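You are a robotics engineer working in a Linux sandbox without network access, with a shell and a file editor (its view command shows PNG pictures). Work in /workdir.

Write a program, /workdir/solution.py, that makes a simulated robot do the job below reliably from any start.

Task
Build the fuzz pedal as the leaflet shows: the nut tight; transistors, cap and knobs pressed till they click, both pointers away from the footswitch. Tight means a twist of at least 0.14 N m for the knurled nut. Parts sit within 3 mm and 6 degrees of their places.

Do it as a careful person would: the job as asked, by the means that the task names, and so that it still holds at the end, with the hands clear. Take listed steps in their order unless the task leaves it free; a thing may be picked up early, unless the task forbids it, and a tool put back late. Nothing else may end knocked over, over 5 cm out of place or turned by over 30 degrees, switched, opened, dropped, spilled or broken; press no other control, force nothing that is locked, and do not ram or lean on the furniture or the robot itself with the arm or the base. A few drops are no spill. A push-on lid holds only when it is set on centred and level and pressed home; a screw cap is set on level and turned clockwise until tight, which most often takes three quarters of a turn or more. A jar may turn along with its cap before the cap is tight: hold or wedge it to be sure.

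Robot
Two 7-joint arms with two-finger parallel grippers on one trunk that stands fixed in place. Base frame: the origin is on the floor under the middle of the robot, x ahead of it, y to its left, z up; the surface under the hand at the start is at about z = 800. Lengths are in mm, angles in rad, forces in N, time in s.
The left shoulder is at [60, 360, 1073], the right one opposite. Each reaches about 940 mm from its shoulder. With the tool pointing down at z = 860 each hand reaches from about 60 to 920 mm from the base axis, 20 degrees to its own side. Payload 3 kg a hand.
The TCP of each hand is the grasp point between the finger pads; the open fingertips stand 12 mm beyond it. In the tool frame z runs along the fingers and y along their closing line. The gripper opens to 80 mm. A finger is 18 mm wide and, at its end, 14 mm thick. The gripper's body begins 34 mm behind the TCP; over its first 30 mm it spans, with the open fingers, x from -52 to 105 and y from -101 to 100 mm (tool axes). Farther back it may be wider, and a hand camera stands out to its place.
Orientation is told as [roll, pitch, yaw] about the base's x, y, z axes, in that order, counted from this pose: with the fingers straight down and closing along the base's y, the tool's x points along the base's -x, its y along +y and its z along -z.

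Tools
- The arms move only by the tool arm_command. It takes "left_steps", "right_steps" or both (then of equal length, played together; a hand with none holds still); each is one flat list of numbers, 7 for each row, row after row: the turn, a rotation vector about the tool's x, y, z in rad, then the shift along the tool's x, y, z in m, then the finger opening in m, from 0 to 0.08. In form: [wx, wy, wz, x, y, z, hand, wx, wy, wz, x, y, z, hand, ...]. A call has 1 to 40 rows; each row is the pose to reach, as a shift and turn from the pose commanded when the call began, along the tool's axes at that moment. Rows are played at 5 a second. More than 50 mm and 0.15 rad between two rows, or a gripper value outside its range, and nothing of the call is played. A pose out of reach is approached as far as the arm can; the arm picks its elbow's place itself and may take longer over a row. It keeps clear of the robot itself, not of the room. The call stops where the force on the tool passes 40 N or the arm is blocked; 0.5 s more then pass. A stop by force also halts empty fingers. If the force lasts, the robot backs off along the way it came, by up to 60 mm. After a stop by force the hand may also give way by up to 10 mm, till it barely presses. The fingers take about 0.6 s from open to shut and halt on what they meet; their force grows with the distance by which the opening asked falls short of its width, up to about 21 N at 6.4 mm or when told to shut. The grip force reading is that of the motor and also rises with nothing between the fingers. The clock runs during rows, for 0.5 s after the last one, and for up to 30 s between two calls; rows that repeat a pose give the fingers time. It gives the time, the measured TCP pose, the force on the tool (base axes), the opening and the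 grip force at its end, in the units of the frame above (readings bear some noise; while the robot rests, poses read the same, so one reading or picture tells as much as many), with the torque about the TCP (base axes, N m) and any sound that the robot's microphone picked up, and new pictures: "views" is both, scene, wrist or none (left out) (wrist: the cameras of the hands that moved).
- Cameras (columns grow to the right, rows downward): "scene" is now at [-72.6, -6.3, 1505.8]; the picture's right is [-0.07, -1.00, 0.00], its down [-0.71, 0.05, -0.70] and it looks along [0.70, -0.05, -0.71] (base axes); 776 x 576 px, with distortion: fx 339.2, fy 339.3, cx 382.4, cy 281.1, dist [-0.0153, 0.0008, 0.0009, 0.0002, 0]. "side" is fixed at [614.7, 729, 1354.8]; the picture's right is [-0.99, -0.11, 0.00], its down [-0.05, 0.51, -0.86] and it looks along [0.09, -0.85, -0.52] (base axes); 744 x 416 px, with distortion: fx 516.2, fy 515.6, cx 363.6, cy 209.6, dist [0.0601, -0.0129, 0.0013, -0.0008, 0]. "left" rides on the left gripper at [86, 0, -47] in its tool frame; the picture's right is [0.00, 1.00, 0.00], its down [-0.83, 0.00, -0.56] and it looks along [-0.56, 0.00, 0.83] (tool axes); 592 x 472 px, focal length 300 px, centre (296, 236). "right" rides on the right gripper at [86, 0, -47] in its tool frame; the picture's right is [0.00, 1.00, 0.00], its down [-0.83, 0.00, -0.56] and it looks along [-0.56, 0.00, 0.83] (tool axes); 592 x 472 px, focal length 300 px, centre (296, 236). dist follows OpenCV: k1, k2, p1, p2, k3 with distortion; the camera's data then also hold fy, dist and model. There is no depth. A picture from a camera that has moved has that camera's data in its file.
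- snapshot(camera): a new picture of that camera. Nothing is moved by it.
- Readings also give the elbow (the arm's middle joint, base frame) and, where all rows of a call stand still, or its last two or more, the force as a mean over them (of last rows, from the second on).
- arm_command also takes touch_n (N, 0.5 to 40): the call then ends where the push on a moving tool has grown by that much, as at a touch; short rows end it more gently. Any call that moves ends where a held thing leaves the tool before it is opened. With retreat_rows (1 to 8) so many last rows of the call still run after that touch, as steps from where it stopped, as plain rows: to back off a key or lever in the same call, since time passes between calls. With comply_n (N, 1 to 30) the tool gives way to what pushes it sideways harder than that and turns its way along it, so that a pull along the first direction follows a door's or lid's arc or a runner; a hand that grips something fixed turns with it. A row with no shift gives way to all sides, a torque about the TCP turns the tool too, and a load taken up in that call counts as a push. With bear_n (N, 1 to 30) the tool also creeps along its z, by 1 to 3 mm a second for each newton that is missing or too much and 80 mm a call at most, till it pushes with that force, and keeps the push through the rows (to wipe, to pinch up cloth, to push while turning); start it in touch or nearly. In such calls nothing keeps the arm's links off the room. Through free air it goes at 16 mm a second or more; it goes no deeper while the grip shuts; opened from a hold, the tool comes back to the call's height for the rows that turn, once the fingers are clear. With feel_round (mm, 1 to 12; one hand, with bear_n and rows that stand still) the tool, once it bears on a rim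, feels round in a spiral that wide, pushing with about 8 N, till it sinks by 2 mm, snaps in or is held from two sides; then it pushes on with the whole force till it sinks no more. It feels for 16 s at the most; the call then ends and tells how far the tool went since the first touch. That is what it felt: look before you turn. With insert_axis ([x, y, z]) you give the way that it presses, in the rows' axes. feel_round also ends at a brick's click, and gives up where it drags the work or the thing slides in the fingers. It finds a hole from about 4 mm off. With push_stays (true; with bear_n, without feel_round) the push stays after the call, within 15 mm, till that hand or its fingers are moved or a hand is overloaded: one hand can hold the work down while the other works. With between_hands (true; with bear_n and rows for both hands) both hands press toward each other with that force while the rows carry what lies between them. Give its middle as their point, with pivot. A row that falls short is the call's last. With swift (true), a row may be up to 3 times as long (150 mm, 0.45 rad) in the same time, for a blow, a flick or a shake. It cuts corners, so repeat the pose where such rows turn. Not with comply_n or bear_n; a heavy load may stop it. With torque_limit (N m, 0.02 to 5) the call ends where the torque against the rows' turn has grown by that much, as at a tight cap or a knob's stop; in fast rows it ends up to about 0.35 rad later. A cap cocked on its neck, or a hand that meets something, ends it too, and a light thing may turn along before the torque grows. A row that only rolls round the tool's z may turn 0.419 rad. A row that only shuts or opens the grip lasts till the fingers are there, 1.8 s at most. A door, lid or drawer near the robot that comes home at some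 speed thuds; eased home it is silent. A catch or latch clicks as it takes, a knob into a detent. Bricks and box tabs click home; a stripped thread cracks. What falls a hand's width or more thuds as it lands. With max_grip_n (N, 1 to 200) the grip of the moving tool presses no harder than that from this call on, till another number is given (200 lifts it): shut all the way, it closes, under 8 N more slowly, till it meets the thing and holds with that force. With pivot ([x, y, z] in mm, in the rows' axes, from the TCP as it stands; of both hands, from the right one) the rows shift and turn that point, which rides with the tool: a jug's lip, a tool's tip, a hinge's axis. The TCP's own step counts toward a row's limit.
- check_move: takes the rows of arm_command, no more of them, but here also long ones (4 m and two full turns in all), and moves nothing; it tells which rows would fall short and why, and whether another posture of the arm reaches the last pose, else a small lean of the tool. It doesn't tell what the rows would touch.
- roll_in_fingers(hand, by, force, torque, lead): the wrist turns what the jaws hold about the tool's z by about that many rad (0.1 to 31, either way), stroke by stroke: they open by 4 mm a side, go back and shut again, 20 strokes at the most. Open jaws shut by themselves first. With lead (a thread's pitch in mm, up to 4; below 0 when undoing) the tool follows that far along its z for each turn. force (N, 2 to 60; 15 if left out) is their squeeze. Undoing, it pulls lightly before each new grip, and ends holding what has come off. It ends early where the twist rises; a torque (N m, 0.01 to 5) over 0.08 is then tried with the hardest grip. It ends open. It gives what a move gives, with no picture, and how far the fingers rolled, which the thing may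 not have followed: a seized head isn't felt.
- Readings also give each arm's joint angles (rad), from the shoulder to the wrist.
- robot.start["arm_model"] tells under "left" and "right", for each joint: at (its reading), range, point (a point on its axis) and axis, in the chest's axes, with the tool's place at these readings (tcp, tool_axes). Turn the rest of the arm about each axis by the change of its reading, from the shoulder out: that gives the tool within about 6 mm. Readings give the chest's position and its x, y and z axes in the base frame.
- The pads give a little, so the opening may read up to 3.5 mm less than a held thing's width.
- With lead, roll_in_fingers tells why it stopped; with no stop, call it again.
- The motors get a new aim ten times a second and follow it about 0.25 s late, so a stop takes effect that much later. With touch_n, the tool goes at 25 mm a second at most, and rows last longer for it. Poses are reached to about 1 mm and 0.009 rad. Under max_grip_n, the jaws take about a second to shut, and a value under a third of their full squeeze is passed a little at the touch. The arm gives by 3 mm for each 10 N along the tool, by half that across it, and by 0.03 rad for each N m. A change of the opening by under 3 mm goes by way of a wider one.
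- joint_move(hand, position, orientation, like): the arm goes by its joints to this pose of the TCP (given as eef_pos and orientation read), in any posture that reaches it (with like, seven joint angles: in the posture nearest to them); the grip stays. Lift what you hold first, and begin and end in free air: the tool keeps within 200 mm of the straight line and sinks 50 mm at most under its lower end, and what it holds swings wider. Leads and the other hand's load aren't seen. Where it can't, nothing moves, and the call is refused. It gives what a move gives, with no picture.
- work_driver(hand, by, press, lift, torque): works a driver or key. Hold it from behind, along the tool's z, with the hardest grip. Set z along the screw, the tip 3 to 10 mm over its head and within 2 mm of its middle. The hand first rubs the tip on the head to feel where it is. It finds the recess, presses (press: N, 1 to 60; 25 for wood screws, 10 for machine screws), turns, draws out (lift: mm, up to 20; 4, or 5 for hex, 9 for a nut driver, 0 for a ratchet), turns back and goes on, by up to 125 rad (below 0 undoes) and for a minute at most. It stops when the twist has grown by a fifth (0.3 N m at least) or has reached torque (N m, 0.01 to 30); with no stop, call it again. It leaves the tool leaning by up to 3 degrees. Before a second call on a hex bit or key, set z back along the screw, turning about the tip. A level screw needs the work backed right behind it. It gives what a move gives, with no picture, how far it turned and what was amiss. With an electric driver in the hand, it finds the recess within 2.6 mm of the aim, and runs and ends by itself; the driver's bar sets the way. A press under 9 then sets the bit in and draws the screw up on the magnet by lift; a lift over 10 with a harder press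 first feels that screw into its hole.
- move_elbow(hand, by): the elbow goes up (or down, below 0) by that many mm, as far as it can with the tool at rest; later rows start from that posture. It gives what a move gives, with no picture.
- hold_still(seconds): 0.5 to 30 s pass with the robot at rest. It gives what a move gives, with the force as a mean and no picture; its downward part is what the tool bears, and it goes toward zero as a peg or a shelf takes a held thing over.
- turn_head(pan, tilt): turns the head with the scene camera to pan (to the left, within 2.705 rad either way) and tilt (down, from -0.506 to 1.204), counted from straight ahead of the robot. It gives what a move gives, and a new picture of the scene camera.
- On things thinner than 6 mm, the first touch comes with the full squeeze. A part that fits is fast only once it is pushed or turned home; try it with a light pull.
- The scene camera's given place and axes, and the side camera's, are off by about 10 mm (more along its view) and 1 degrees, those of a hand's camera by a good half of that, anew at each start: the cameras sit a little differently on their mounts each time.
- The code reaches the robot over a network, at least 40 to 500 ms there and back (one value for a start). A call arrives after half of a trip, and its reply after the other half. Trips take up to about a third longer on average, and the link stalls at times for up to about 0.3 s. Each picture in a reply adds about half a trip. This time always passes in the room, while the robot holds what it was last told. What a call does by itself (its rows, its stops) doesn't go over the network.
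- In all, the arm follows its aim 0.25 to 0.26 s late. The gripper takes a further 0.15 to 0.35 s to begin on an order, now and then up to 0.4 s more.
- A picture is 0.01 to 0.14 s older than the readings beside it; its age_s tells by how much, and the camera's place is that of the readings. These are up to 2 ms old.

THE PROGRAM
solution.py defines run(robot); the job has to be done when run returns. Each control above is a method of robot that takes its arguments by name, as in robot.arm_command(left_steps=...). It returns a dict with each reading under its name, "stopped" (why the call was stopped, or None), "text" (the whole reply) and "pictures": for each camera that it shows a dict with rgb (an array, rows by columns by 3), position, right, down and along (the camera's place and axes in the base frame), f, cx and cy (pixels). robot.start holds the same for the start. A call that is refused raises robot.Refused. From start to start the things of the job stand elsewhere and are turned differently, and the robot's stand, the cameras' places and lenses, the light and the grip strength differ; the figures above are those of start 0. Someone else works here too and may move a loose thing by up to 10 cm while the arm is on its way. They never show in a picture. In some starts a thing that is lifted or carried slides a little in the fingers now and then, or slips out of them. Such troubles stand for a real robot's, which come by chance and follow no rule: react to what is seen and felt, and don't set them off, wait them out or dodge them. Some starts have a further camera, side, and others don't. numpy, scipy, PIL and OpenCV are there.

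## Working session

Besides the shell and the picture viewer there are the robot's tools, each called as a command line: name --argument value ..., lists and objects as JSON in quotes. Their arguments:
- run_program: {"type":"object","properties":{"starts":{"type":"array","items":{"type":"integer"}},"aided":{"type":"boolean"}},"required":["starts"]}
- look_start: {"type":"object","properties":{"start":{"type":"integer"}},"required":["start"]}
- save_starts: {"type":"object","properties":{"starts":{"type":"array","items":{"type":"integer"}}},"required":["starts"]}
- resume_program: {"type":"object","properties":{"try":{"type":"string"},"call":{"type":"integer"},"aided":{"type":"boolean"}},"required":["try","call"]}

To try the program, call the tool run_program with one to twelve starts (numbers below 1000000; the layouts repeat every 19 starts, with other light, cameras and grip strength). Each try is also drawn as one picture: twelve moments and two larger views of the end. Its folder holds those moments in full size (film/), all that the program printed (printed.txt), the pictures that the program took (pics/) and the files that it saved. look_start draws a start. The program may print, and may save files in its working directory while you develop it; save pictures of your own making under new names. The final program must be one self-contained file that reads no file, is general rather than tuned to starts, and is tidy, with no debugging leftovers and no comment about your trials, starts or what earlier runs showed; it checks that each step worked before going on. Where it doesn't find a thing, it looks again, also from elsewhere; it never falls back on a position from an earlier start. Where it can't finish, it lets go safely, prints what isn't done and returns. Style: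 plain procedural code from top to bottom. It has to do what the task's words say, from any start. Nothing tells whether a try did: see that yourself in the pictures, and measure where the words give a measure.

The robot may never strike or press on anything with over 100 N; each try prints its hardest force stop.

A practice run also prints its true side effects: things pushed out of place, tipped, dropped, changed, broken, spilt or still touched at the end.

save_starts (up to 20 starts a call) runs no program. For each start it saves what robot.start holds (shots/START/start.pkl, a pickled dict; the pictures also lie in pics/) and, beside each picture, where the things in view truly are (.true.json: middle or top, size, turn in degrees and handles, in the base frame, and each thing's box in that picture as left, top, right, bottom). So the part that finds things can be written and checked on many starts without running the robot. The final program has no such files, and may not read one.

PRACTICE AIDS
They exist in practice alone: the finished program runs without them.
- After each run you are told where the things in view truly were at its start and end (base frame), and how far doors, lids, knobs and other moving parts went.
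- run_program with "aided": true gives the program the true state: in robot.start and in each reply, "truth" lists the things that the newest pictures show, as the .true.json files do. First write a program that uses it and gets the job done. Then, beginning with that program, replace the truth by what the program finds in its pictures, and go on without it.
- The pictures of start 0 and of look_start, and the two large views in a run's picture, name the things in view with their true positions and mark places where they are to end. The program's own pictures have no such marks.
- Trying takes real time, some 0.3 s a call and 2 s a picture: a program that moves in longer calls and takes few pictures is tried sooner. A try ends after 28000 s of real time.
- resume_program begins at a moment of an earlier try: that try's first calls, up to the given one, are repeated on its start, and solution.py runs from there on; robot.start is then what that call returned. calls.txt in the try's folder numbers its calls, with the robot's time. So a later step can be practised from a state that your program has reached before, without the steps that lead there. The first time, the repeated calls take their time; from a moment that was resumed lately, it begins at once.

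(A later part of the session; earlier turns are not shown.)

```bash
cd /workdir && cat src/90_main.py src/80_handle.py
```

```text
# ---------------------------------------------------------------- the job

def move_aside(robot, name):
    """Brings a loose part to a roomy place on the mat."""
    for _ in range(5):
        if not locate(robot, name):
            return
        plan = plan_with_room(name, ['rest'])
        log(' ASIDE', name, plan['cost'])  #DBG
        if shove(robot, name, plan):
            continue
        if plan['cost'] >= IMPOSSIBLE:
            return
        if pick(robot, name, plan) and set_down(robot, plan['hand']):
            return


def fetch_early(robot):
    """Moves the parts that would be hard to reach behind the pedal by the time they are needed."""
    loose, later = dict(state['parts']), {}
    for name in SEATS:
        if name in loose and name != 'board':
            later[name] = plan_grasp(name)['cost']
        state['parts'][name] = raised(seat_of(name), -SEATS[name][2])
    state['parts'] = loose
    update_heights()
    log(' later', np.round(list(later.values()), 1))  #DBG
    for name, cost in later.items():
        if name in state['parts'] and (cost >= IMPOSSIBLE or (cost > 4 and cost > plan_grasp(name)['cost'] + 1.5)):
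            move_aside(robot, name)


def plan_with_room(name, uses=('seat', 'pass', 'rest')):
    """Plans a grasp. If there is none, plans again without the low things seen round the part, which may be false."""
    plan = plan_grasp(name, uses)
    if plan['cost'] >= IMPOSSIBLE:
        near = cv2.dilate(modelled_heights([name]), disc(30)) > TABLE_Z
        state['clutter'][near & (state['clutter'] < MAT_Z + 12)] = 0
        plan = plan_grasp(name, uses)
        log(' NO PLAN', name, plan['cost'])  #DBG
    return plan


def make_room(robot, name):
    """For a part that can't be grasped: moves its nearest loose neighbour away, or else has the part sought anew."""
    gaps = {other: np.linalg.norm(apply(pose, shape_of(other)['edges'][:, 0]) - middle_of(name), axis=1).min()
            for other, pose in state['parts'].items() if other not in state['fitted'] + ['mat', name]}
    if min(gaps.values(), default=np.inf) < 90:
        move_aside(robot, min(gaps, key=gaps.get))
    else:
        doubt(name)


def fit_part(robot, name, attempt):
    """One attempt to bring a part onto its seat, or at least to a place from which that can be done."""
    found = locate(robot, name)
    if attempt > 0 or not found:
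        inspect(robot, *[name] * bool(found and sits(name)))
    if not found or next_step() != (fit_part, name):
        return
    plan = plan_with_room(name)
    log(' plan', name, 'hand' in plan and (plan['hand'], plan['use'], round(plan['cost'], 1), plan['span'], round(plan['opening']), round(np.degrees(lean_of(state['parts'][name] @ plan['closing'])))))  #DBG
    if shove(robot, name, plan):
        return
    if plan['cost'] >= IMPOSSIBLE:
        make_room(robot, name)
    if plan['cost'] >= IMPOSSIBLE or not pick(robot, name, plan):
        return
    hand = hand_over(robot, plan['hand']) if plan['use'] == 'pass' else plan['hand']
    if hand is not None and plan['use'] != 'rest' and insert(robot, hand):
        inspect(robot, name)
    for hand in list(state['held']):
        set_down(robot, hand)


def look_again(robot, name, attempt):
    """A part that has clicked home can't be taken off again. If it still looks wrong, that is only noted."""
    state['parts'][name] = seat_of(name)
    inspect(robot, name)
    if name not in state['fitted']:
        state['fitted'].append(name)
        state['askew'].add(name)


def press_home(robot, name, attempt):
    """Presses a cap or knob till it clicks; the transistors both at once, since the board would tip under one.

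    What is all the way down and stays silent under the hardest push has clicked before."""
    names, clicks = (TRANSISTORS, 0) if name in TRANSISTORS else ((name,), state['clicks'])
    press_down(robot, names, min(18 + 6 * attempt, 30))
    inspect(robot, *names)
    if state['clicks'] >= clicks + len(names) or (attempt >= 2 and all(map(is_home, names))):
        state['fastened'] += names


def tighten_nut(robot, name, attempt):
    tight = turn_nut(robot, max(0.185 - 0.008 * attempt, 0.15))
    inspect(robot, name)
    if tight and is_home(name):
        state['fastened'].append(name)


FASTENINGS = {'transistor 2': press_home, 'nut': tighten_nut, 'cap': press_home, 'cream knob': press_home, 'blue knob': press_home}
ATTEMPTS = {fit_part: 14, look_again: 10, press_home: 4, tighten_nut: 6}


def next_step():
    """The first step of the leaflet that isn't done: an action and the part's name."""
    for name in SEATS:
        if name not in state['fitted']:
            return look_again if name in state['fastened'] else fit_part, name
        if name in FASTENINGS and name not in state['fastened']:
            return FASTENINGS[name], name
    return None


def build(robot):
    """Does the leaflet's steps in their order. Returns what went wrong, or None."""
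    high = overview(robot)
    calibrate(sum(high, []))
    find_mat(sum(high, []))
    if 'mat' not in state['parts']:
        return 'the work mat was not found'
    note_clutter(high)
    survey(robot, high)
    if not any(locate(robot, 'base') for _ in range(3)):
        return 'the base was not found'
    state['parts']['base'][2, 3] = MAT_Z
    fetch_early(robot)
    attempts = {}
    while next_step():
        action, name = step = next_step()
        attempts[step] = attempts.get(step, -1) + 1
        if attempts[step] == ATTEMPTS[action]:
            return f"the {name} could not be {'fitted' if action is fit_part else 'fastened'}"
        log('STEP', action.__name__, name, attempts[step])  #DBG
        action(robot, name, attempts[step])
    return None


def run(robot):
    start_state(robot)
    try:
        trouble = build(robot)
    except robot.Refused as refusal:
        trouble = f'a move was refused ({refusal})'
    for hand in list(state['held']):
        set_down(robot, hand)
    for hand in HANDS:
        travel(robot, hand, PARKED[hand])
    undone = [name for name in SEATS if name not in state['fitted'] or name in FASTENINGS and name not in state['fastened']]
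    print('The pedal is built.' if trouble is None else f"Stopped, as {trouble}. Not done: {', '.join(undone)}.")
    if state['askew']:
        print(f"These have clicked home but look askew: {', '.join(state['askew'])}.")
    log('END', trouble, state['askew'])  #DBG


# ---------------------------------------------------------------- handling the parts

HANDY = np.array([560.0, 0.0, MAT_Z])
RUN_IN = np.array([7, 2.5, 0])
NUDGES = [np.vstack([np.zeros((2, 3)), apply(spin(turn), ring_points(radius, 0, 4))])
          for radius, turn in ((0.7, 0), (1.2, 0.8), (1.0, 0))]
SLIDES = ((0, 0), (3.5, 0), (7, 0), (1.5, 0.17), (1.5, -0.17))


def squeeze(robot, hand, span):
    """Shuts the fingers gently, then fully. Tells whether they hold something of this width."""
    set_opening(robot, hand, 0, max_grip_n=6)
    follow(robot, hand, [tool_pose(hand)] * 4, max_grip_n=200)
    log('  grip', hand, span, width(hand), state['reading'][hand + '_grip_force'])  #DBG
    return max(span - 3.5, 1.5) < width(hand) < span + 2


def release(robot, hand, clearance=RELEASE):
    """Opens the fingers and draws them up and away."""
    state['held'].pop(hand, None)
    set_opening(robot, hand, width(hand) + 1.5 + clearance)
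    move(robot, hand, backed(tool_pose(hand), 35), 9)
    update_heights()


def still_there(robot, hand, name):
    """Whether the part lies as it was measured, as far as this hand's camera can show."""
    views, pose = [photo(robot, hand)], state['parts'][name]
    if in_sight(views[0], apply(pose, shape_of(name)['corners']), name).mean() < 0.4:
        log('  HIDDEN', name)  #DBG
        return True
    seen = refine(name, pose, views, WIDE, SLIDING)
    marks, moved = agreement(name, seen, views), np.linalg.norm(middle_of(name, seen) - middle_of(name))
    log('  over', name, np.round(marks, 2), round(moved, 2))  #DBG
    dump('over', name=name, views=views, pose=seen)  #DBG
    return marks[0] > 0.3 and moved < 2


def come_down(robot, hand, goal, plan):
    """Brings the open fingers down round a part; for a pinch, onto the ground if that is near. Tells whether they got there.

    Where a finger lands on something beside the part, it draws that outward and comes down again closer in."""
    way, opening = unit(goal[:3, 3] - backed(goal, 1)[:3, 3]), plan['opening']
    approach(robot, hand, goal, (20, 9, 4, 0), 1.5, 4, way)
    log('  down', why(), state['reading'][hand + '_ft_force'], round(miss(hand, goal), 2))  #DBG
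    for clearance in (7, 4):
        if miss(hand, goal) > 2.8:
            set_opening(robot, hand, opening + 14)
            opening = min(opening, plan['span'] + clearance)
            move(robot, hand, backed(tool_pose(hand), 5))
            set_opening(robot, hand, opening)
            approach(robot, hand, goal, (miss(hand, goal), 0), 1, 4, way)
            log('  down', why(), state['reading'][hand + '_ft_force'], round(miss(hand, goal), 2))  #DBG
    if miss(hand, goal) > 2.8:
        return False
    if plan['pinch']:
        move(robot, hand, backed(goal, -2.5), 0.4, touch_n=1.5)
        log('  GROUND', why(), state['reading'][hand + '_ft_force'], (tool_pose(hand) - goal)[:3, 3].round(1), apply(tool_pose(hand), finger_points(opening))[:, 2].min().round(1))  #DBG
    return True


def holds_pedal(robot, hand):
    """Lifts the shut fingers a little, and back if a piece of the pedal rises with them. Tells whether one did."""
    before = tool_pose(hand)
    move(robot, hand, backed(before, 6), 2)
    views, lift = [photo(robot, hand)], tool_pose(hand) @ inverse(before)
    for name in ('base', 'board', 'cover'):
        if name in state['fitted']:
            stayed, risen = (agreement(name, shift @ state['parts'][name], views)[0] for shift in (np.eye(4), lift))
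            log('  risen', name, round(stayed, 2), round(risen, 2))  #DBG
            if risen > max(stayed + 0.1, 0.35):
                move(robot, hand, before, 1, touch_n=4)
                return True
    return False


def pick(robot, name, plan):
    """Takes the part up, unless it has been moved meanwhile. Tells whether the hand holds it.

    A grasp that fails is noted, so that the next plan differs."""
    hand, pose, makeshift = plan['hand'], state['parts'][name], plan['use'] == 'rest'
    goal = pose @ plan['closing']
    state['misses'].append(goal)
    if not (travel(robot, hand, backed(goal, 32), plan['opening']) and still_there(robot, hand, name)):
        return False
    down, opening = come_down(robot, hand, goal, plan), width(hand)
    gripped = down and (squeeze(robot, hand, plan['span']) or (makeshift and width(hand) > 2))
    offset = inverse(tool_pose(hand)) @ goal
    if not gripped or (makeshift and np.linalg.norm(middle_of(name) - middle_of('base')) < 100 and holds_pedal(robot, hand)):
        release(robot, hand, opening - width(hand) - 1.5)
        return False
    state['misses'].pop()
    state['held'][hand] = name, pose_of(offset[:3, 3] * [1, 0, 1], turn_of(offset) * [0, 1, 0]) @ inverse(plan['grasp'])
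    bed = (modelled_heights([name]) > TABLE_Z) * (apply(pose, shape_of(name)['corners'])[:, 2].min() - 2)
    state['clutter'] = np.maximum(state['clutter'], bed * (bed > MAT_Z + 2))
    update_heights()
    move(robot, hand, backed(tool_pose(hand), 40), 7)
    return hand in state['held']


def set_down(robot, hand):
    """Puts what the hand holds on a roomy place on the mat, not too far away; a transistor where both hands reach it.

    Tells whether the part got there."""
    name, load = state['held'][hand]
    model = shape_of(name)
    room = cv2.distanceTransform(np.uint8(np.abs(state['heights'][0] - MAT_Z) < 2), cv2.DIST_L2, 5)

    def landings(x):
        spots = apply(state['parts']['mat'], np.c_[x[:, :2], 0 * x[:, 0]])
        leaning = spin(x[:, 2]) @ pitch(x[:, 3]) @ DOWN
        corners = apply(leaning @ load, model['corners'])
        bottom = corners[..., 2].min(1)
        lowest = np.minimum(bottom, apply(leaning, finger_points(0))[..., 2].min(1) - 1.2)
        tools = pose_of(spots - np.c_[corners[..., :2].mean(1), lowest]) @ leaning
        costs = landing_costs(name, tools @ load) + 0.3 * x[:, 3] ** 2 + 0.3 * (bottom - lowest)
        costs += 0.005 * np.linalg.norm(spots - HANDY, axis=1) + 0.08 * np.maximum(model['size'].max() / 2 + 45 - room[cells(spots)], 0)
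        for each in HANDS * (name in TRANSISTORS):
            costs += 0.04 * np.maximum(np.linalg.norm(spots - shoulder(each), axis=1) - 820, 0)
        return tools, costs + pose_costs(hand, tools, width(hand), width(hand) + 18)
    x, _ = minimise(lambda x: landings(x)[1], ((-80, 80), (-235, 235), (-3.5, 3.5), (-0.5, 0.85)))
    goal = landings(x)[0][0]
    log('  set down', name, x[0].round(2), round(_, 1), round(np.degrees(tilt_of(goal @ load))))  #DBG
    arrived = travel(robot, hand, raised(goal, 30))
    if arrived:
        approach(robot, hand, goal, (18, 10, -0.3), 0.8, 2.5)
    release(robot, hand, 16)
    return arrived


def plan_shove(name):
    """The best stroke of the shut fingers that pushes a part to a roomier and nearer place: cost, first pose, shift and hand."""
    update_heights(without=name)
    centre, corners = middle_of(name), apply(state['parts'][name], shape_of(name)['corners'])
    floor, top, radius = corners[:, 2].min(), corners[:, 2].max(), shape_of(name)['size'].max() / 2
    room = cv2.distanceTransform(np.uint8(state['heights'][0] < floor + 3), cv2.DIST_L2, 5)
    tip = box_points((-9, 9), (-14.5, 14.5), (-4.5, TIP), 2.5)

    def strokes(hand, x):
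        ways, tools = spin(x[:, 0]), pose_of(turn=np.c_[x[:, 1:3], 0 * x[:, 0]]) @ spin(x[:, 3]) @ DOWN
        ahead, aside, up = np.moveaxis(apply(inverse(ways) @ tools, tip), -1, 0)
        lift = floor + 1.5 - up.min(1)
        heights = up + lift[:, None]
        weights = np.exp(ahead / 2) / (1 + np.exp(np.minimum(heights - centre[2], 30)))
        middle = np.average(aside, 1, weights)
        breadth = np.sqrt(np.average((aside - middle[:, None]) ** 2, 1, weights))
        behind = apply(inverse(ways), corners - centre)[..., 0].min(1) - 4 - np.where(heights < top + 2, ahead, -99).max(1)
        firsts = pose_of(centre * [1, 1, 0]) @ ways @ pose_of(np.c_[behind, -middle, lift]) @ inverse(ways) @ tools
        shifts = x[:, 4:] * ways[:, :3, 0]
        farther = np.linalg.norm(centre + shifts - HANDY, axis=1) - np.linalg.norm(centre - HANDY)
        barred = state['heights'][0][cells(corners[::len(corners) // 60 + 1] + shifts[:, None])].max(1) - floor - 20
        costs = limit(np.maximum(farther, barred)) + 0.1 * farther - 0.4 * breadth
        for share in (0, 0.5, 1):
            costs += pose_costs(hand, pose_of(share * shifts) @ firsts, 0, 0)
            costs += 0.15 * share * np.maximum(radius + 20 - room[cells(centre + share * shifts)], 0)
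        return costs + 6, firsts, shifts
    plans = []
    for hand in HANDS:
        x, _ = minimise(lambda x: strokes(hand, x)[0], ((-3.5, 3.5), (-0.7, 0.7), (-0.9, 0.6), (-3.5, 3.5), (22, 55)), 16)
        plans.append((*(figure[0] for figure in strokes(hand, x)), hand))
    update_heights()
    return min(plans, key=lambda plan: plan[0])


def cost_if_shifted(name, shift):
    """What the best grasp would cost if the part lay that far from its place."""
    pose = state['parts'][name]
    state['parts'][name] = pose_of(shift) @ pose
    cost = plan_grasp(name)['cost']
    state['parts'][name] = pose
    update_heights()
    return cost


def shove(robot, name, plan):
    """Pushes a small part that is hard to grasp where it lies, if that promises to help. Tells whether it was pushed."""
    if plan['cost'] < AWKWARD or shape_of(name)['size'].max() > 60:
        return False
    cost, first, shift, hand = plan_shove(name)
    log(' SHOVE', name, hand, round(cost, 1), first[:3, 3].round(), first[:3, 2].round(2), shift.round())  #DBG
    helps = cost < IMPOSSIBLE and (plan['cost'] >= IMPOSSIBLE or cost_if_shifted(name, shift) < plan['cost'] - 5)
    if not helps or not travel(robot, hand, raised(first, 32), 0):
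        return False
    approach(robot, hand, first, (20, 9, 4, 0), 1.5, 3)
    short = tool_pose(hand)[2, 3] - first[2, 3]
    behind = short < 0.5 * shape_of(name)['size'].min()
    log('  behind', round(short, 1))  #DBG
    if behind:
        first = raised(first, (short + 1.5) * (short > 1.5))
        move(robot, hand, first)
        move(robot, hand, pose_of(shift) @ first, 2.5, touch_n=4)
        log('  shoved', why(), tool_pose(hand)[:3, 3].round())  #DBG
        state['parts'][name] = pose_of((tool_pose(hand) - first)[:3, 3] * [0.9, 0.9, 0]) @ state['parts'][name]
    move(robot, hand, raised(tool_pose(hand), 35), 9)
    return behind


def hand_over(robot, giver):
    """Passes a transistor that is held by its peg to the other hand. Returns the hand that holds it by its can, or None."""
    (name, load), taker = state['held'][giver], other_hand(giver)
    cost, grasp, span = plan_taking(taker, name)
    grasp = spin(heading(load[2, :3]) - heading(grasp[:3, 0])) @ grasp
    up, side = -unit(load[2, :3] + grasp[:3, 2]), SIDE[giver] * unit(grasp[:3, 2] - load[2, :3])
    upright = pose_of(turn=Rotation.from_matrix([np.cross(side, up), side, up]).as_rotvec())

    def meeting_costs(x):
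        meetings = pose_of(x[:, :3], x[:, 3:]) @ upright
        return (pose_costs(giver, meetings @ inverse(load), 4, 12) + pose_costs(taker, meetings @ grasp, 9, 24)
                + pose_costs(taker, meetings @ grasp @ pose_of((0, 0, -150)), 24, 24) + np.sum(x[:, 3:] ** 2, 1)
                + 0.01 * np.abs(x[:, 0] - middle_of('mat')[0]))
    x, meeting_cost = minimise(meeting_costs, ((520, 780), (-30, 30), (980, 1020), (-0.4, 0.4), (-0.4, 0.4), (-0.9, 0.9)))
    meeting = pose_of(x[0, :3], x[0, 3:]) @ upright
    log('  meeting', x[0].round(2), round(cost, 1), round(meeting_cost, 1))  #DBG
    if cost + meeting_cost > IMPOSSIBLE or not travel(robot, giver, meeting @ inverse(load)):
        return None
    views = [photo(robot, giver)]
    if travel(robot, taker, meeting @ grasp @ pose_of((0, 0, -150)), 24):
        for shift in ((0, 22, -50), (0, -22, -50), (0, 0, -32)):
            move(robot, taker, meeting @ grasp @ pose_of(shift), 20)
            views.append(photo(robot, taker))
    pose = refine(name, tool_pose(giver) @ load, views, (6, *WIDE), (9, 9, 9, 0.5, 0.5, 0.5))
    marks = agreement(name, pose, views)
    log('  offered', (inverse(tool_pose(giver) @ load) @ pose)[:3, 2:].T.round(2).tolist(), np.round(marks, 2))  #DBG
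    dump('offer', name=name, views=views, pose=pose)  #DBG
    taken = False
    if giver in state['held'] and len(views) > 1 and marks[0] > 0.35:
        approach(robot, taker, pose @ grasp, (24, 14, 8, 4, 2, 0), 1, 4, (pose @ grasp)[:3, 2])
        log('  taking', why(), round(miss(taker, pose @ grasp), 2))  #DBG
        taken = miss(taker, pose @ grasp) < 2.2 and squeeze(robot, taker, span)
    if taken:
        state['held'].pop(giver, None)
        state['held'][taker] = name, inverse(tool_pose(taker)) @ pose
    leaver = giver if taken else taker
    set_opening(robot, leaver, 24)
    move(robot, leaver, tool_pose(leaver) @ pose_of((0, 0, -150)), 12)
    travel(robot, leaver, PARKED[leaver])
    return taker if taker in state['held'] else None


def measure_load(robot, hand):
    """Corrects the pose of the held part from a picture, as it may have slid. Tells whether the picture shows it."""
    views = [photo(robot, hand)]
    if hand not in state['held']:
        return False
    (name, load), tool = state['held'][hand], tool_pose(hand)
    spreads = (0.4, 0.2, 1.2, 0.04 if name == 'cover' else 0.01, 0.04, 0.01)
    fits = [refine(name, tool @ pose_of((0, 0, slide)) @ pitch(turn) @ load, views, (8, 5, 3, 2, 1.2, 0.7), spreads, tool)
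            for slide, turn in SLIDES]
    shares = np.array([agreement(name, pose, views)[0] for pose in fits])
    pose = fits[np.argmax(shares - np.not_equal(SLIDES, 0) @ (0.08, 0.13))]
    if 'knob' in name:
        turned = turn_of(inverse(pose) @ true_to_pointer(pose, views))[2]
        pose = pose @ spin(turned * (0.35 if abs(turned) < 0.09 else 1))
    log('  in hand', ((middle_of(name, pose) - middle_of(name, tool @ load)) @ tool[:3, :3]).round(2), np.degrees(turn_of(pose @ inverse(tool @ load)) @ tool[:3, :3]).round(1), np.round(shares, 2), width(hand), middle_of(name, pose).round(1), truth(name))  #DBG
    dump('held', name=name, views=views, pose=pose)  #DBG
    state['held'][hand] = name, inverse(tool) @ pose
    state['parts'][name] = pose
    return shares.max() > 0.35


def feel_for_seat(robot, hand, goal, nudges):
    """Lowers the held part till it touches. Where that is on a rim, lifts it a little and tries beside.

    Returns how far above the goal it ends; nothing once it has clicked."""
    (name, load), clicks = state['held'][hand], state['clicks']
    step, force, near = (0.35, 2, 1.2) if name in TRANSISTORS else (0.8, 4, 2.5)
    approach(robot, hand, goal, [*(SEATS[name][3] + RUN_IN), -1.5], step, force, point=load[:3, 3])
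    log('  lowered', why(), ((tool_pose(hand) @ load)[:3, 3] - (goal @ load)[:3, 3]).round(2), truth(name))  #DBG
    for nudge in nudges:
        gap = tool_pose(hand)[2, 3] - goal[2, 3]
        if gap < near or hand not in state['held'] or state['clicks'] > clicks:
            break
        move(robot, hand, pose_of(nudge) @ raised(goal, gap + 2))
        move(robot, hand, raised(tool_pose(hand), -gap - 3.5), step, touch_n=force)
        log('  peck', why(), ((tool_pose(hand) @ load)[:3, 3] - (goal @ load)[:3, 3]).round(2), truth(name))  #DBG
    return (tool_pose(hand)[2, 3] - goal[2, 3]) * (state['clicks'] == clicks)


def insert(robot, hand):
    """Sets the held part on its seat, presses it in if it is a cap or a knob, and lets go. Tells whether it went on."""
    name, load = state['held'][hand]
    entry, clicks = SEATS[name][3], state['clicks']
    (turn,), _ = minimise(lambda x: pose_costs(hand, seating_poses(name, load, x[:, 0]), width(hand) + 1, width(hand) + 1 + RELEASE),
                          ((-3.5, 3.5),), 3)
    if _ > 3: log('  seating', name, turn.round(2), round(_, 1))  #DBG
    if not travel(robot, hand, raised(seating_poses(name, load, turn)[0], entry + 14)):
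        return False
    for nudges in NUDGES:
        if not measure_load(robot, hand):
            return False
        goal = seating_poses(name, state['held'][hand][1], turn)[0]
        gap = feel_for_seat(robot, hand, goal, nudges)
        if hand not in state['held']:
            return False
        if gap < (2.5 if name in PRESSED_ON + ('nut',) else 3.5):
            break
        move(robot, hand, raised(goal, entry + 14), 4)
    else:
        return False
    if name in PRESSED_ON and state['clicks'] == clicks:
        move(robot, hand, raised(tool_pose(hand), -7), 0.6, touch_n=10)
        log('  pressed', why(), (tool_pose(hand)[:3, 3] - goal[:3, 3]).round(2))  #DBG
    release(robot, hand)
    if name in PRESSED_ON and state['clicks'] > clicks:
        state['fastened'].append(name)
    return name in state['parts']


def press_down(robot, names, force):
    """Presses with the fingertips on one part, or on two side by side. Two light pushes first let them right themselves."""
    tops = np.array([apply(state['parts'][name], [shape_of(name)['size'] * UP])[0] for name in names])
    opening = max(np.linalg.norm(tops[0, :2] - tops[-1, :2]) - 14.5, 0)
    above = pose_of(np.r_[tops.mean(0)[:2], tops[:, 2].max() + 4]) @ spin(heading(state['parts']['base'][:3, 0]))

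    def poses(x):
        return above @ pitch(x[:, 0]) @ spin(np.pi * np.round(x[:, 1])) @ DOWN @ pose_of((0, 0, -TIP))
    plans = {hand: minimise(lambda x: pose_costs(hand, poses(x), opening, opening) + 9 * x[:, 0] ** 2, ((-0.35, 0.35), (0, 1)), 3)
             for hand in HANDS}
    hand = min(HANDS, key=lambda hand: plans[hand][1])
    goal = poses(plans[hand][0])[0]
    log('  press', names, hand, plans[hand])  #DBG
    if plans[hand][1] < IMPOSSIBLE and travel(robot, hand, raised(goal, 30), opening):
        approach(robot, hand, goal, (12, 5, 0), 2, 4)
        for push, lift in ((3, 4), (6, 4), (force, 45)):
            move(robot, hand, raised(goal, -10 - 0.7 * push), 0.6, touch_n=push)
            log('  pressed', why(), (tool_pose(hand)[:3, 3] - goal[:3, 3]).round(2), state['reading'][hand + '_ft_force'])  #DBG
            move(robot, hand, raised(tool_pose(hand), lift), 7)


def roll(robot, hand, angle, step, **options):
    """Turns the tool clockwise about its own axis. Tells whether the twist stopped it."""
    count = int(np.ceil(abs(angle) / step))
    stopped = follow(robot, hand, list(tool_pose(hand) @ spin(np.arange(1, count + 1) * angle / count)), **options)
    if options: log('   roll', round(angle, 2), options.get('torque_limit'), stopped, tool_pose(hand)[:3, 3].round(1), joints(hand)[6], state['reading'][hand + '_torque'], state['reading'][hand + '_ft_force'], width(hand))  #DBG
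    return 'torque' in (stopped or '')


def turn_nut(robot, torque):
    """Runs the nut down stroke by stroke, bearing on it so that the pedal stays put. Tells whether it took this twist.

    The last stroke is slow, and goes on a little beyond the twist for a margin."""
    upright = pose_of(seat_of('nut')[:3, 3] + (15.5 - SEATS['nut'][2]) * UP) @ DOWN
    hand = min(HANDS, key=lambda hand: np.linalg.norm(upright[:3, 3] - shoulder(hand)))
    start = upright @ spin(SIDE[hand] * (solve_joints(hand, upright[None])[0][0, 6] - MIDDLE_ROLL) - 2.1)
    if not travel(robot, hand, raised(start, 35), 32):
        return False
    snug = tight = False
    for stroke in range(16):
        if approach(robot, hand, start, (12, 4, 0) if stroke == 0 else (4, 0), 2, 4) or not squeeze(robot, hand, 21.5):
            break
        if snug:
            tight = roll(robot, hand, 0.64, 0.04, bear_n=4, torque_limit=torque)
            if tight:
                roll(robot, hand, 0.2, 0.04, bear_n=4)
            break
        begun = joints(hand)[6]
        snug = roll(robot, hand, 4.2, 0.2, bear_n=4, torque_limit=0.08)
        follow(robot, hand, list(raised(tool_pose(hand), [0, 0, 0, 6])), 32)
        for _ in range(3):
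            if abs(joints(hand)[6] - begun) > 0.2:
                roll(robot, hand, SIDE[hand] * (joints(hand)[6] - begun), 0.3)
    release(robot, hand)
    return tight
```

```bash
cd /workdir && cat src/70_grasp.py src/65_track.py
```

```text
# ---------------------------------------------------------------- planning grasps

AWKWARD, IMPOSSIBLE = 15.0, 50.0
RELEASE = 7.5


def patch(xs, zs):
    return grid_of(np.linspace(*xs, 2 + int(np.ptp(xs))), [0], np.linspace(*zs, 2 + int(2 * np.ptp(zs))))


def grip(uses, span, sides, xs, zs, avoid=((0, 0), (99, 99)), frame=np.eye(4), cost=0):
    """A way to hold a part: the pads close along the frame's y, from one of so many sides, on the patch xs by zs,
    and keep off the patch to avoid."""
    middle = [np.mean(xs), 0, np.mean(zs)]
    return {'uses': uses, 'span': span, 'sides': sides, 'frame': frame @ pose_of(middle), 'cost': cost,
            'patch': patch(xs, zs) - middle, 'avoid': patch(*avoid) - middle}


def end_grip(height, radius):
    return grip(['rest'], height, 2, (-radius, radius), (-radius, radius), frame=pose_of((0, 0, height / 2), (np.pi / 2, 0, 0)))


BOTH_USES = ['seat', 'rest']
GRIPS = {'board': [grip(BOTH_USES, 48.2, 2, (-6, 6), (-1.5, 2.5)), grip(BOTH_USES, 34.9, 2, (POT_X - 3, POT_X + 3), (15, 36))],
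         'cover': [grip(BOTH_USES, 58.2, 2, (-7, 7), (17, 32))],
         'battery': [grip(BOTH_USES, 48.3, 2, (-7.5, 7.5), (4, 9), frame=pose_of((0.35, 0, 0)) @ spin(np.pi / 2)),
                     grip(['rest'], 25.6, 2, (-7.5, 7.5), (3, 13))],
         'transistor': [grip(BOTH_USES, 9.2, 720, (0, 0), (8, 16), ((-3.5, 3.5), (5.6, 6.4))),
                        grip(['pass'], 4.2, 720, (0, 0), (1, 3.5), ((-30, 30), (5.6, 7)))],
         'nut': [grip(BOTH_USES, 21.5, 720, (0, 0), (1.5, 9)), end_grip(9.6, 7)],
         'cap': [grip(BOTH_USES, 22, 720, (0, 0), (1.5, 9)), end_grip(12.7, 5)],
         'knob': [grip(BOTH_USES, 19.8, 720, (0, 0), (5, 16), ((-6, 6), (0, 3))), end_grip(16.8, 6)]}
# Side, lean, shift across and along the pads, clearance, two slips of alignment, turn on the seat.
GRASP_BOUNDS = ((-0.1, 1.1), (-np.pi, np.pi), (-8, 8), (0, 14), (5, 14), (-1, 1), (-1, 1), (-3.5, 3.5))


def grips_of(name):
    return next(grips for kind, grips in GRIPS.items() if kind in name)


def pinch(name):
    """A last resort for a small part that has fallen over: the pads close on it from any side, and turn it as they may."""
    size, upright = shape_of(name)['size'], inverse(state['parts'][name]) @ pose_of(middle_of(name))
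    core = np.vstack([ring_points(2, share * size[2], 8) for share in (0.05, 0.4, 0.6, 0.95)])
    return dict(grip(['rest'], size.max() - 1, 720, (0, 0), (0, 0), frame=upright, cost=3), patch=apply(inverse(upright), core))


def lean_of(poses):
    return angle_between(poses[..., :3, 2], -UP)


def backed(pose, distance):
    """The pose drawn back upward, square to the closing line, so that the pads slide past what is between them."""
    closing = pose[:3, 1]
    return pose_of(distance * unit(UP - closing * closing[2])) @ pose


def minimise(cost, bounds, effort=12):
    """Improves many random points by trial steps, keeping ever fewer of them. Returns the best as a row, and its cost."""
    random, (low, high) = state['random'], np.transpose(bounds)
    points = random.uniform(low, high, (40 * effort ** 2, len(low)))
    costs = np.concatenate([cost(batch) for batch in np.split(points, effort)])
    for keep in np.geomspace(10 * effort, 1, effort + 2).round().astype(int):
        order = np.argsort(costs)[:keep]
        size = (20 * effort // keep, keep, len(low))
        steps = random.normal(size=size) * 0.1 ** random.uniform(0.7, 2.3, size[:2] + (1,)) * (random.random(size) < 0.5)
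        trials = np.clip(points[order] + steps * (high - low), low, high)
        family, marks = np.vstack([points[None, order], trials]), np.vstack([costs[order], cost(np.vstack(trials)).reshape(-1, keep)])
        points, costs = family[marks.argmin(0), np.arange(keep)], marks.min(0)
    return points, costs[0]


def limit(excess):
    return np.where(excess > 0, IMPOSSIBLE + excess, 0)


def pose_costs(hand, poses, shut, opened):
    """How ill each pose suits a hand whose fingers move between two openings."""
    angles, beyond = solve_joints(hand, poses)
    fingers = np.minimum(*(room_under(apply(poses, finger_points(opening)), [0, 1]) for opening in (shut, opened)))
    body = room_under(apply(poses, BODY_POINTS), [0, 1])
    lacks = np.maximum([beyond + 3, 1 - fingers[0], 2 - body[0], -arm_room(hand, angles)], 0).T
    strain = 0.6 * np.maximum(1.1 - angles[:, 3], 0) + 0.3 * np.maximum(np.abs(angles[:, 6] - MIDDLE_ROLL) - 2.2, 0)
    return (limit(np.maximum(lacks - [4.5, 1, 2, 10], 0).sum(1)) + np.minimum(lacks, 10) @ [0.3, 3, 1.5, 0.5] + strain
            + 0.05 * np.clip(-fingers[1], 0, 10) + 0.1 * np.clip(-body[1], 0, 15))


def landing_costs(name, placed):
    """How ill a part lands from these poses: a transistor is laid on its side, all else stood upright."""
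    return 1.5 * (tilt_of(placed) - LYING * ('transistor' in name)) ** 2


def grasps_of(way, x):
    """For rows of grasp figures: the tool's pose on the part once held and while it closes, the opening, and the hold's cost."""
    side, lean, across, along, clearance = x[:, :5].T
    slips = 0.7 * (x[:, 5:7] - np.clip(x[:, 5:7], -0.5, 0.5))
    sides = spin(2 * np.pi * np.round(side * way['sides']) / way['sides'])
    frames, pads = way['frame'] @ sides, pitch(lean) @ DOWN @ pose_of(np.c_[-across, 0 * across, -along])

    def depth(tools, points):
        across, _, along = np.moveaxis(apply(inverse(tools), points), -1, 0)
        return np.min([9 - np.abs(across), along + 4.5, TIP - along], 0)
    depths = depth(sides @ pads, way['patch'])
    share = np.clip(depths - 0.5, 0, 1).mean(1)
    slip = np.abs(slips).sum(1)
    costs = (limit(np.maximum(20 * (0.33 - share), depth(pads, way['avoid']).max(1) + 1)) + 1.5 * (1 - share) ** 2 + 0.3 * (1 - share)
             + 0.03 * np.abs(across) + 0.01 * np.abs(along - 5) + 0.04 * (14 - clearance) + 6 * slip + 100 * slip ** 2
             + way['cost'] * (0.5 + 0.17 * np.mean(np.clip(3 - depths, 0, 4) ** 2, 1)))
    closing = frames @ pose_of(turn=np.c_[slips[:, 0], 0 * slip, slips[:, 1]]) @ pads
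    return frames @ pads, closing, way['span'] + clearance + 20 * slip, costs


def holding_costs(name, use, loads):
    """How ill each pose in the hand suits the use, wherever the part is to go."""
    skin = shape_of(name)['skin'][:, 0]
    skin = apply(loads, skin[::len(skin) // 100 + 1])
    costs = limit((-skin[..., 2] - 30 - 0.2 * np.abs(skin[..., 0])).max(1))
    lean = np.arctan2(loads[:, 0, 2], -loads[:, 2, 2])
    if use == 'seat':
        return costs + limit(30 * (np.abs(lean) - 0.7)) + 2 * lean ** 2 + ('knob' in name) * 5 * np.maximum(-lean - 0.1, 0)
    if use == 'pass':
        return costs + limit(30 * (np.abs(np.abs(lean) - 1.8) - 0.4)) + 2 + (lean > 0) * (0.3 + 8 * np.maximum(1.8 - lean, 0))
    leans = np.linspace(-0.44, 0.8, 12)[:, None]
    return costs + 5 + (landing_costs(name, pitch(leans) @ DOWN @ loads) + 0.3 * leans ** 2).min(0)


def seating_poses(name, loads, turns):
    return seat_of(name) @ spin(turns * (name in ANY_TURN)) @ inverse(loads)


def grasp_costs(hand, name, way, use, x):
    pose = state['parts'][name]
    grasps, closing, opening, costs = grasps_of(way, x)
    picks = pose @ closing
    costs += 1.2 * lean_of(picks) ** 2 + 6 * (use == 'seat' and tilt_of(pose) > 0.2 and 'transistor' not in name)
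    costs += limit(30 * np.maximum(lean_of(picks) - 1, np.abs(picks[:, 2, 1]) - 0.4))
    for missed in state['misses']:
        apart = np.sum((picks[:, :3, 3] - missed[:3, 3]) ** 2, 1) / 60 + (1 - (picks[:, :3, 1] @ missed[:3, 1]) ** 2) / 0.1
        costs += 3 * np.exp(-apart)
    live = costs < IMPOSSIBLE
    if live.any():
        costs[live] += holding_costs(name, use, inverse(grasps[live]))
    live = costs < IMPOSSIBLE
    if live.any():
        costs[live] += pose_costs(hand, picks[live], way['span'], opening[live])
    if live.any() and use == 'seat':
        costs[live] += pose_costs(hand, seating_poses(name, inverse(grasps[live]), x[live, 7]), way['span'], way['span'] + RELEASE)
    return costs + 10 * IMPOSSIBLE * ~live


def plan_taking(hand, name):
    """The best hold on the can of a transistor that is to be taken from the other hand and seated: cost, grasp and span."""
    can = grips_of(name)[0]

    def taking_costs(x):
        grasps, _, _, costs = grasps_of(can, x)
        seats = seating_poses(name, inverse(grasps), x[:, 7])
        return costs + holding_costs(name, 'seat', inverse(grasps)) + pose_costs(hand, seats, can['span'], can['span'] + RELEASE)
    x, cost = minimise(taking_costs, ((0, 0), (-0.5, 0), (-2, 2), (0, 8), (14, 14), (0, 0), (0, 0), (-3.5, 3.5)), 24)
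    return cost, grasps_of(can, x)[0][0], can['span']


def plan_grasp(name, uses=('seat', 'pass', 'rest')):
    """The best way to take the part: to seat it, else to pass it to the other hand, else to set it down better.

    Where there is none, its cost is IMPOSSIBLE."""
    update_heights(without=name)
    best = {'cost': IMPOSSIBLE}
    ways = grips_of(name) + [pinch(name)] * bool(shape_of(name)['size'].max() < 30 and tilt_of(state['parts'][name]) > 1)
    hands = [hand for hand in HANDS if np.linalg.norm(middle_of(name) - shoulder(hand)) < 990]
    for effort in (12, 24):
        for (use, least), way, hand in itertools.product((('seat', 0), ('pass', 2.2), ('rest', 5.1)), ways, hands):
            if use in uses and use in way['uses'] and best['cost'] > least + way['cost'] / 2:
                x, cost = minimise(lambda x: grasp_costs(hand, name, way, use, x), GRASP_BOUNDS, effort)
                if use == 'pass' and cost < best['cost']:
                    cost += plan_taking(other_hand(hand), name)[0]
                if cost < best['cost']:
                    (grasp,), (closing,), (opening,), _ = grasps_of(way, x)
                    best = dict(cost=cost, hand=hand, use=use, grasp=grasp, closing=closing, span=way['span'], opening=opening,
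                                pinch=way['cost'] > 0)
        if best['cost'] < 10:
            break
    update_heights()
    return best


# ---------------------------------------------------------------- keeping track of the parts

# In the leaflet's order: what each part sits on, its pose there, how much higher it rests before it is
# pressed or screwed home, and the height above that from which it has to be well centred.
SEATS = {'board': ('base', pose_of((BOARD_X, 0, 14.1)), 0, 9),
         'transistor 1': ('board', pose_of((SOCKET_X, PAIR_Y[0], 3)), 5, 2.5),
         'transistor 2': ('board', pose_of((SOCKET_X, PAIR_Y[1], 3)), 5, 2.5),
         'battery': ('base', pose_of((CRADLE_X, -0.3, 7.9)) @ spin(np.pi / 2), 0, 7),
         'cover': ('base', pose_of((0, 0, COVER_Z)), 0, 14),
         'nut': ('base', pose_of((SWITCH_X, 0, 42)), 6, 6),
         'cap': ('base', pose_of((SWITCH_X, 0, 60)), 1, 8),
         'cream knob': ('board', pose_of((POT_X, PAIR_Y[0], 29.9)), 1, 10),
         'blue knob': ('board', pose_of((POT_X, PAIR_Y[1], 29.9)), 1, 10)}
TRANSISTORS = ('transistor 1', 'transistor 2')
PRESSED_ON = ('cap', 'cream knob', 'blue knob')
ANY_TURN = TRANSISTORS + ('nut', 'cap')
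SEARCH_ORDER = ('base', 'cover', 'board', 'blue knob', 'cream knob', 'nut', 'cap', 'battery') + TRANSISTORS
STATIONS = ((-30, -130, 0), (130, -130, 0), (130, 170, 0), (-30, 170, 0))
PLAY = (0.3, 0.3, 0.05, 0.003, 0.003, 0.01)


def seat_of(name):
    """Where the part rests when it is set on, before any pressing or screwing."""
    host, pose, loose, _ = SEATS[name]
    return state['parts'][host] @ raised(pose, loose)


def doubts_at(name, place):
    """How often a close look has failed to show such a part at this place."""
    return sum(model is shape_of(name) and np.linalg.norm(doubted - place) < 14 for model, doubted in state['doubts'])


def find(name, views, around=None):
    """Searches these pictures for a part, on the whole bench or round one place, and there on the pedal too.

    Places far from the mat or where a close look has failed count less, and so do leaning poses."""
    state['parts'].pop(name, None)
    update_heights()
    others = [other for other in state['parts'] if other != 'mat']
    if around is None:
        spots = colour_spots(name, views, apply(state['parts']['mat'], [(50, 0, 0)])[0], (220, 420), 24, others)
    else:
        spots = colour_spots(name, views, around, (150, 150), 8, [other for other in others if shape_of(other)['size'].max() < 30])
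    best, found = 0.42, None
    for rank, spot in enumerate(spots):
        pose, marks = fit_at(name, spot, best_views(name, spot[:3, 3], views))
        place = middle_of(name, pose)
        leaning = min(tilt_of(pose), abs(tilt_of(pose) - LYING)) > 0.2
        remote = max(np.linalg.norm(place - middle_of('mat')) - 320, 0)
        score = min(marks[0], 0.35 + marks[1]) - 0.1 * doubts_at(name, place) - 0.06 * leaning - 0.001 * remote
        log('   spot', name, place.round(), int(np.degrees(tilt_of(pose))), np.round(marks, 2))  #DBG
        if score > best and all(np.linalg.norm(middle_of(other) - place) > 8 for other in others):
            best, found = score, pose
        if best > 0.68 - 0.005 * rank:
            break
    if found is not None:
        state['parts'][name] = found
    return found is not None


def survey(robot, earlier=()):
    """Looks over the whole bench and finds all parts that aren't fitted yet. Returns the pictures.

    Earlier pairs of the same scene serve to calibrate the cameras and to complete the map."""
    pairs = list(earlier)
    for station in apply(state['parts']['mat'], STATIONS):
        pairs += look(robot, station + state['random'].uniform(-30, 30, 3) * [1, 1, 0] * (not earlier), 235)
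    views = sum(pairs, [])
    if earlier:
        calibrate(views)
        for view in views:
            view.pop('layer', None)
    wanted = [name for name in SEARCH_ORDER if name not in state['fitted'] or name not in state['parts']]
    for name in wanted:
        state['parts'].pop(name, None)
    for name in wanted:
        find(name, views)
    if earlier:
        state['clutter'][:] = 0
    note_clutter(pairs)
    log('survey', [(name[:4], *middle_of(name).round().astype(int), int(np.degrees(tilt_of(state['parts'][name])))) if name in state['parts'] else name for name in wanted])  #DBG
    dump('survey', pairs=pairs)  #DBG
    return views


def look_closely(robot, name):
    """Measures the pose of a loose part. Tells whether it is where it was thought to be.

    A transistor has to show more clearly on the pedal, where much is like it. Where the search keeps coming
    back to a free place of the right colour, fainter edges will do."""
    known, centre = state['parts'][name], middle_of(name)
    pairs = look(robot, centre, 115 + 0.35 * shape_of(name)['size'].max(), name)
    views = sum(pairs, [])
    pose, marks = known, (0, 0)
    update_heights(without=name)
    for _ in range(2 * (len(pairs) == 2)):
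        start = middle_of(name, pose)
        pose, marks = fit_at(name, pose_of(start) @ spin(heading(pose[:3, 0])), views, pose)
        if np.linalg.norm(middle_of(name, pose) - start) < 3:
            break
    log(' locate', name, middle_of(name, pose).round(1), 'tilt', int(np.degrees(tilt_of(pose))), 'yaw', round(np.degrees(heading(pose[:3, 0])), 1), np.round(marks, 2), 'off', (middle_of(name, pose) - centre).round(1), truth(name))  #DBG
    dump('locate', name=name, pairs=pairs, pose=pose)  #DBG
    aboard = state['support'][cells(middle_of(name, pose))] > MAT_Z + 1
    leeway = -0.06 * (name in TRANSISTORS) if aboard else 0.035 * min(doubts_at(name, centre), 2) * (marks[1] > 0.5)
    if marks[0] < 0.48 - leeway or marks[1] < 0.38:
        return False
    state['parts'][name] = true_to_pointer(pose, views) if 'knob' in name and tilt_of(pose) < 0.1 else pose
    note_clutter(pairs, centre)
    return True


def doubt(name):
    """Gives up the place where the part was thought to be."""
    state['doubts'].append((shape_of(name), middle_of(name)))
    del state['parts'][name]


def locate(robot, name):
    """Finds a loose part: where it was, else round the place where it was last seen, else anywhere on the bench."""
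    if name in state['parts']:
        if look_closely(robot, name):
            return True
        state['last seen'][name] = middle_of(name)
        doubt(name)
    for around in [state['last seen'][name], None] if name in state['last seen'] else [None]:
        views = survey(robot) if around is None else sum(look(robot, np.r_[around[:2], MAT_Z], 235), [])
        dump('search', name=name, views=views, pose=pose_of(around)) if around is not None else 0  #DBG
        for _ in range(3):
            if name not in state['parts'] and not find(name, views, around):
                break
            if look_closely(robot, name):
                return True
            doubt(name)
    return False


def sits(name):
    """Whether the part's measured pose is that of its seat."""
    offset = inverse(seat_of(name)) @ state['parts'][name]
    turn = tilt_of(offset) / 2 if name in ANY_TURN else np.linalg.norm(turn_of(offset))
    leeway = 1.5 if name in TRANSISTORS and not is_home(name) else 2.5
    return np.linalg.norm(offset[:2, 3]) < leeway and offset[2, 3] < 2.5 and turn < 0.09


def is_home(name):
    """Whether the part has gone down most of the way that it is to be pressed or screwed."""
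    return (inverse(seat_of(name)) @ state['parts'][name])[2, 3] < 2.3 - SEATS[name][2]


def measure_fitted(name, views):
    """Renews the pose of a part on the pedal. Tells whether it sits in its place, as far as these pictures can show."""
    known, model = state['parts'][name], shape_of(name)
    if not any(in_sight(view, apply(known, model['corners']), name).mean() > 0.25 for view in views):
        return True
    fits = [refine(name, raised(known, -drop), views, WIDE) for drop in {0, SEATS[name][2]}]
    pose, marks = max(((pose, agreement(name, pose, views)) for pose in fits), key=lambda fit: fit[1][2])
    state['parts'][name] = true_to_pointer(pose, views) if 'knob' in name else pose
    offset = inverse(seat_of(name)) @ state['parts'][name]
    log(' inspect', name, offset[:3, 3].round(1), np.degrees(turn_of(offset)).round(1), np.round(marks, 2), sits(name), truth(name))  #DBG
    if marks[0] < 0.45 or not sits(name):
        return False
    if not SEATS[name][2]:
        state['parts'][name] = seat_of(name) @ pose_of(offset[:3, 3] * [1, 1, 0], turn_of(offset) * UP)
    return True


def measure_pedal(views, closed):
    """Renews the pose of the base with all that is fitted to it. If it has been moved, it is sought farther off."""
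    parts, model, known = state['parts'], 'base and cover' if closed else 'base', state['parts']['base']
    riders = {name: inverse(known) @ parts[name] for name in state['fitted']}
    fits = []
    for extent, reaches in ((0, (9, 6)), (0, ()), (12, (9, 6)), (100, (9, 6))):
        pose = known
        for name in riders:
            del parts[name]
        for size, turn in ((extent, 0.6), (12, 0.1)) * (extent > 0):
            steps = np.arange(-size, size + 1, 3)
            pose = search(model, pose @ spin(np.arange(-turn, turn + 0.01, 0.05)), grid_of(steps, steps, [0]), views[::2], 3)[0]
        parts.update({name: pose @ rider for name, rider in riders.items()})
        pose = refine(model, pose, views, reaches + WIDE, LEVEL)
        fits.append((min(agreement(model, pose, views)[:2]) - 0.05 * (extent > 0), pose))
        if fits[-1][0] > 0.6:
            break
    _, pose = max(fits, key=lambda fit: fit[0])
    parts.update({name: raised(pose, MAT_Z - pose[2, 3]) @ rider for name, rider in riders.items()})
    log(' assembly', np.round(_, 2), (pose[:3, 3] - known[:3, 3]).round(1), parts['base'][:3, 3].round(1), round(np.degrees(heading(pose[:3, 0])), 1), len(fits), truth('base'))  #DBG
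    if closed:
        parts['board'] = refine('board', parts['board'], views, WIDE, PLAY)


def inspect(robot, *names):
    """Renews the pedal's pose from a close look. The named parts, and those that lie loose in the open pedal,
    count as fitted only if they sit in their places."""
    fitted = state['fitted']
    views = sum(look(robot, np.mean([middle_of(name) for name in ('base',) + names[:1]], 0), 150, *names[:1]), [])
    closed = 'cover' in fitted + list(names)
    measure_pedal(views, closed)
    for name in SEATS:
        if name in names or (name in fitted and name not in state['fastened'] and not closed):
            if name in fitted:
                fitted.remove(name)
            if measure_fitted(name, views):
                fitted.append(name)
    dump('inspect', name=(names or ('base',))[0], views=views, pose=state['parts'][(names or ('base',))[0]])  #DBG
    update_heights()
```

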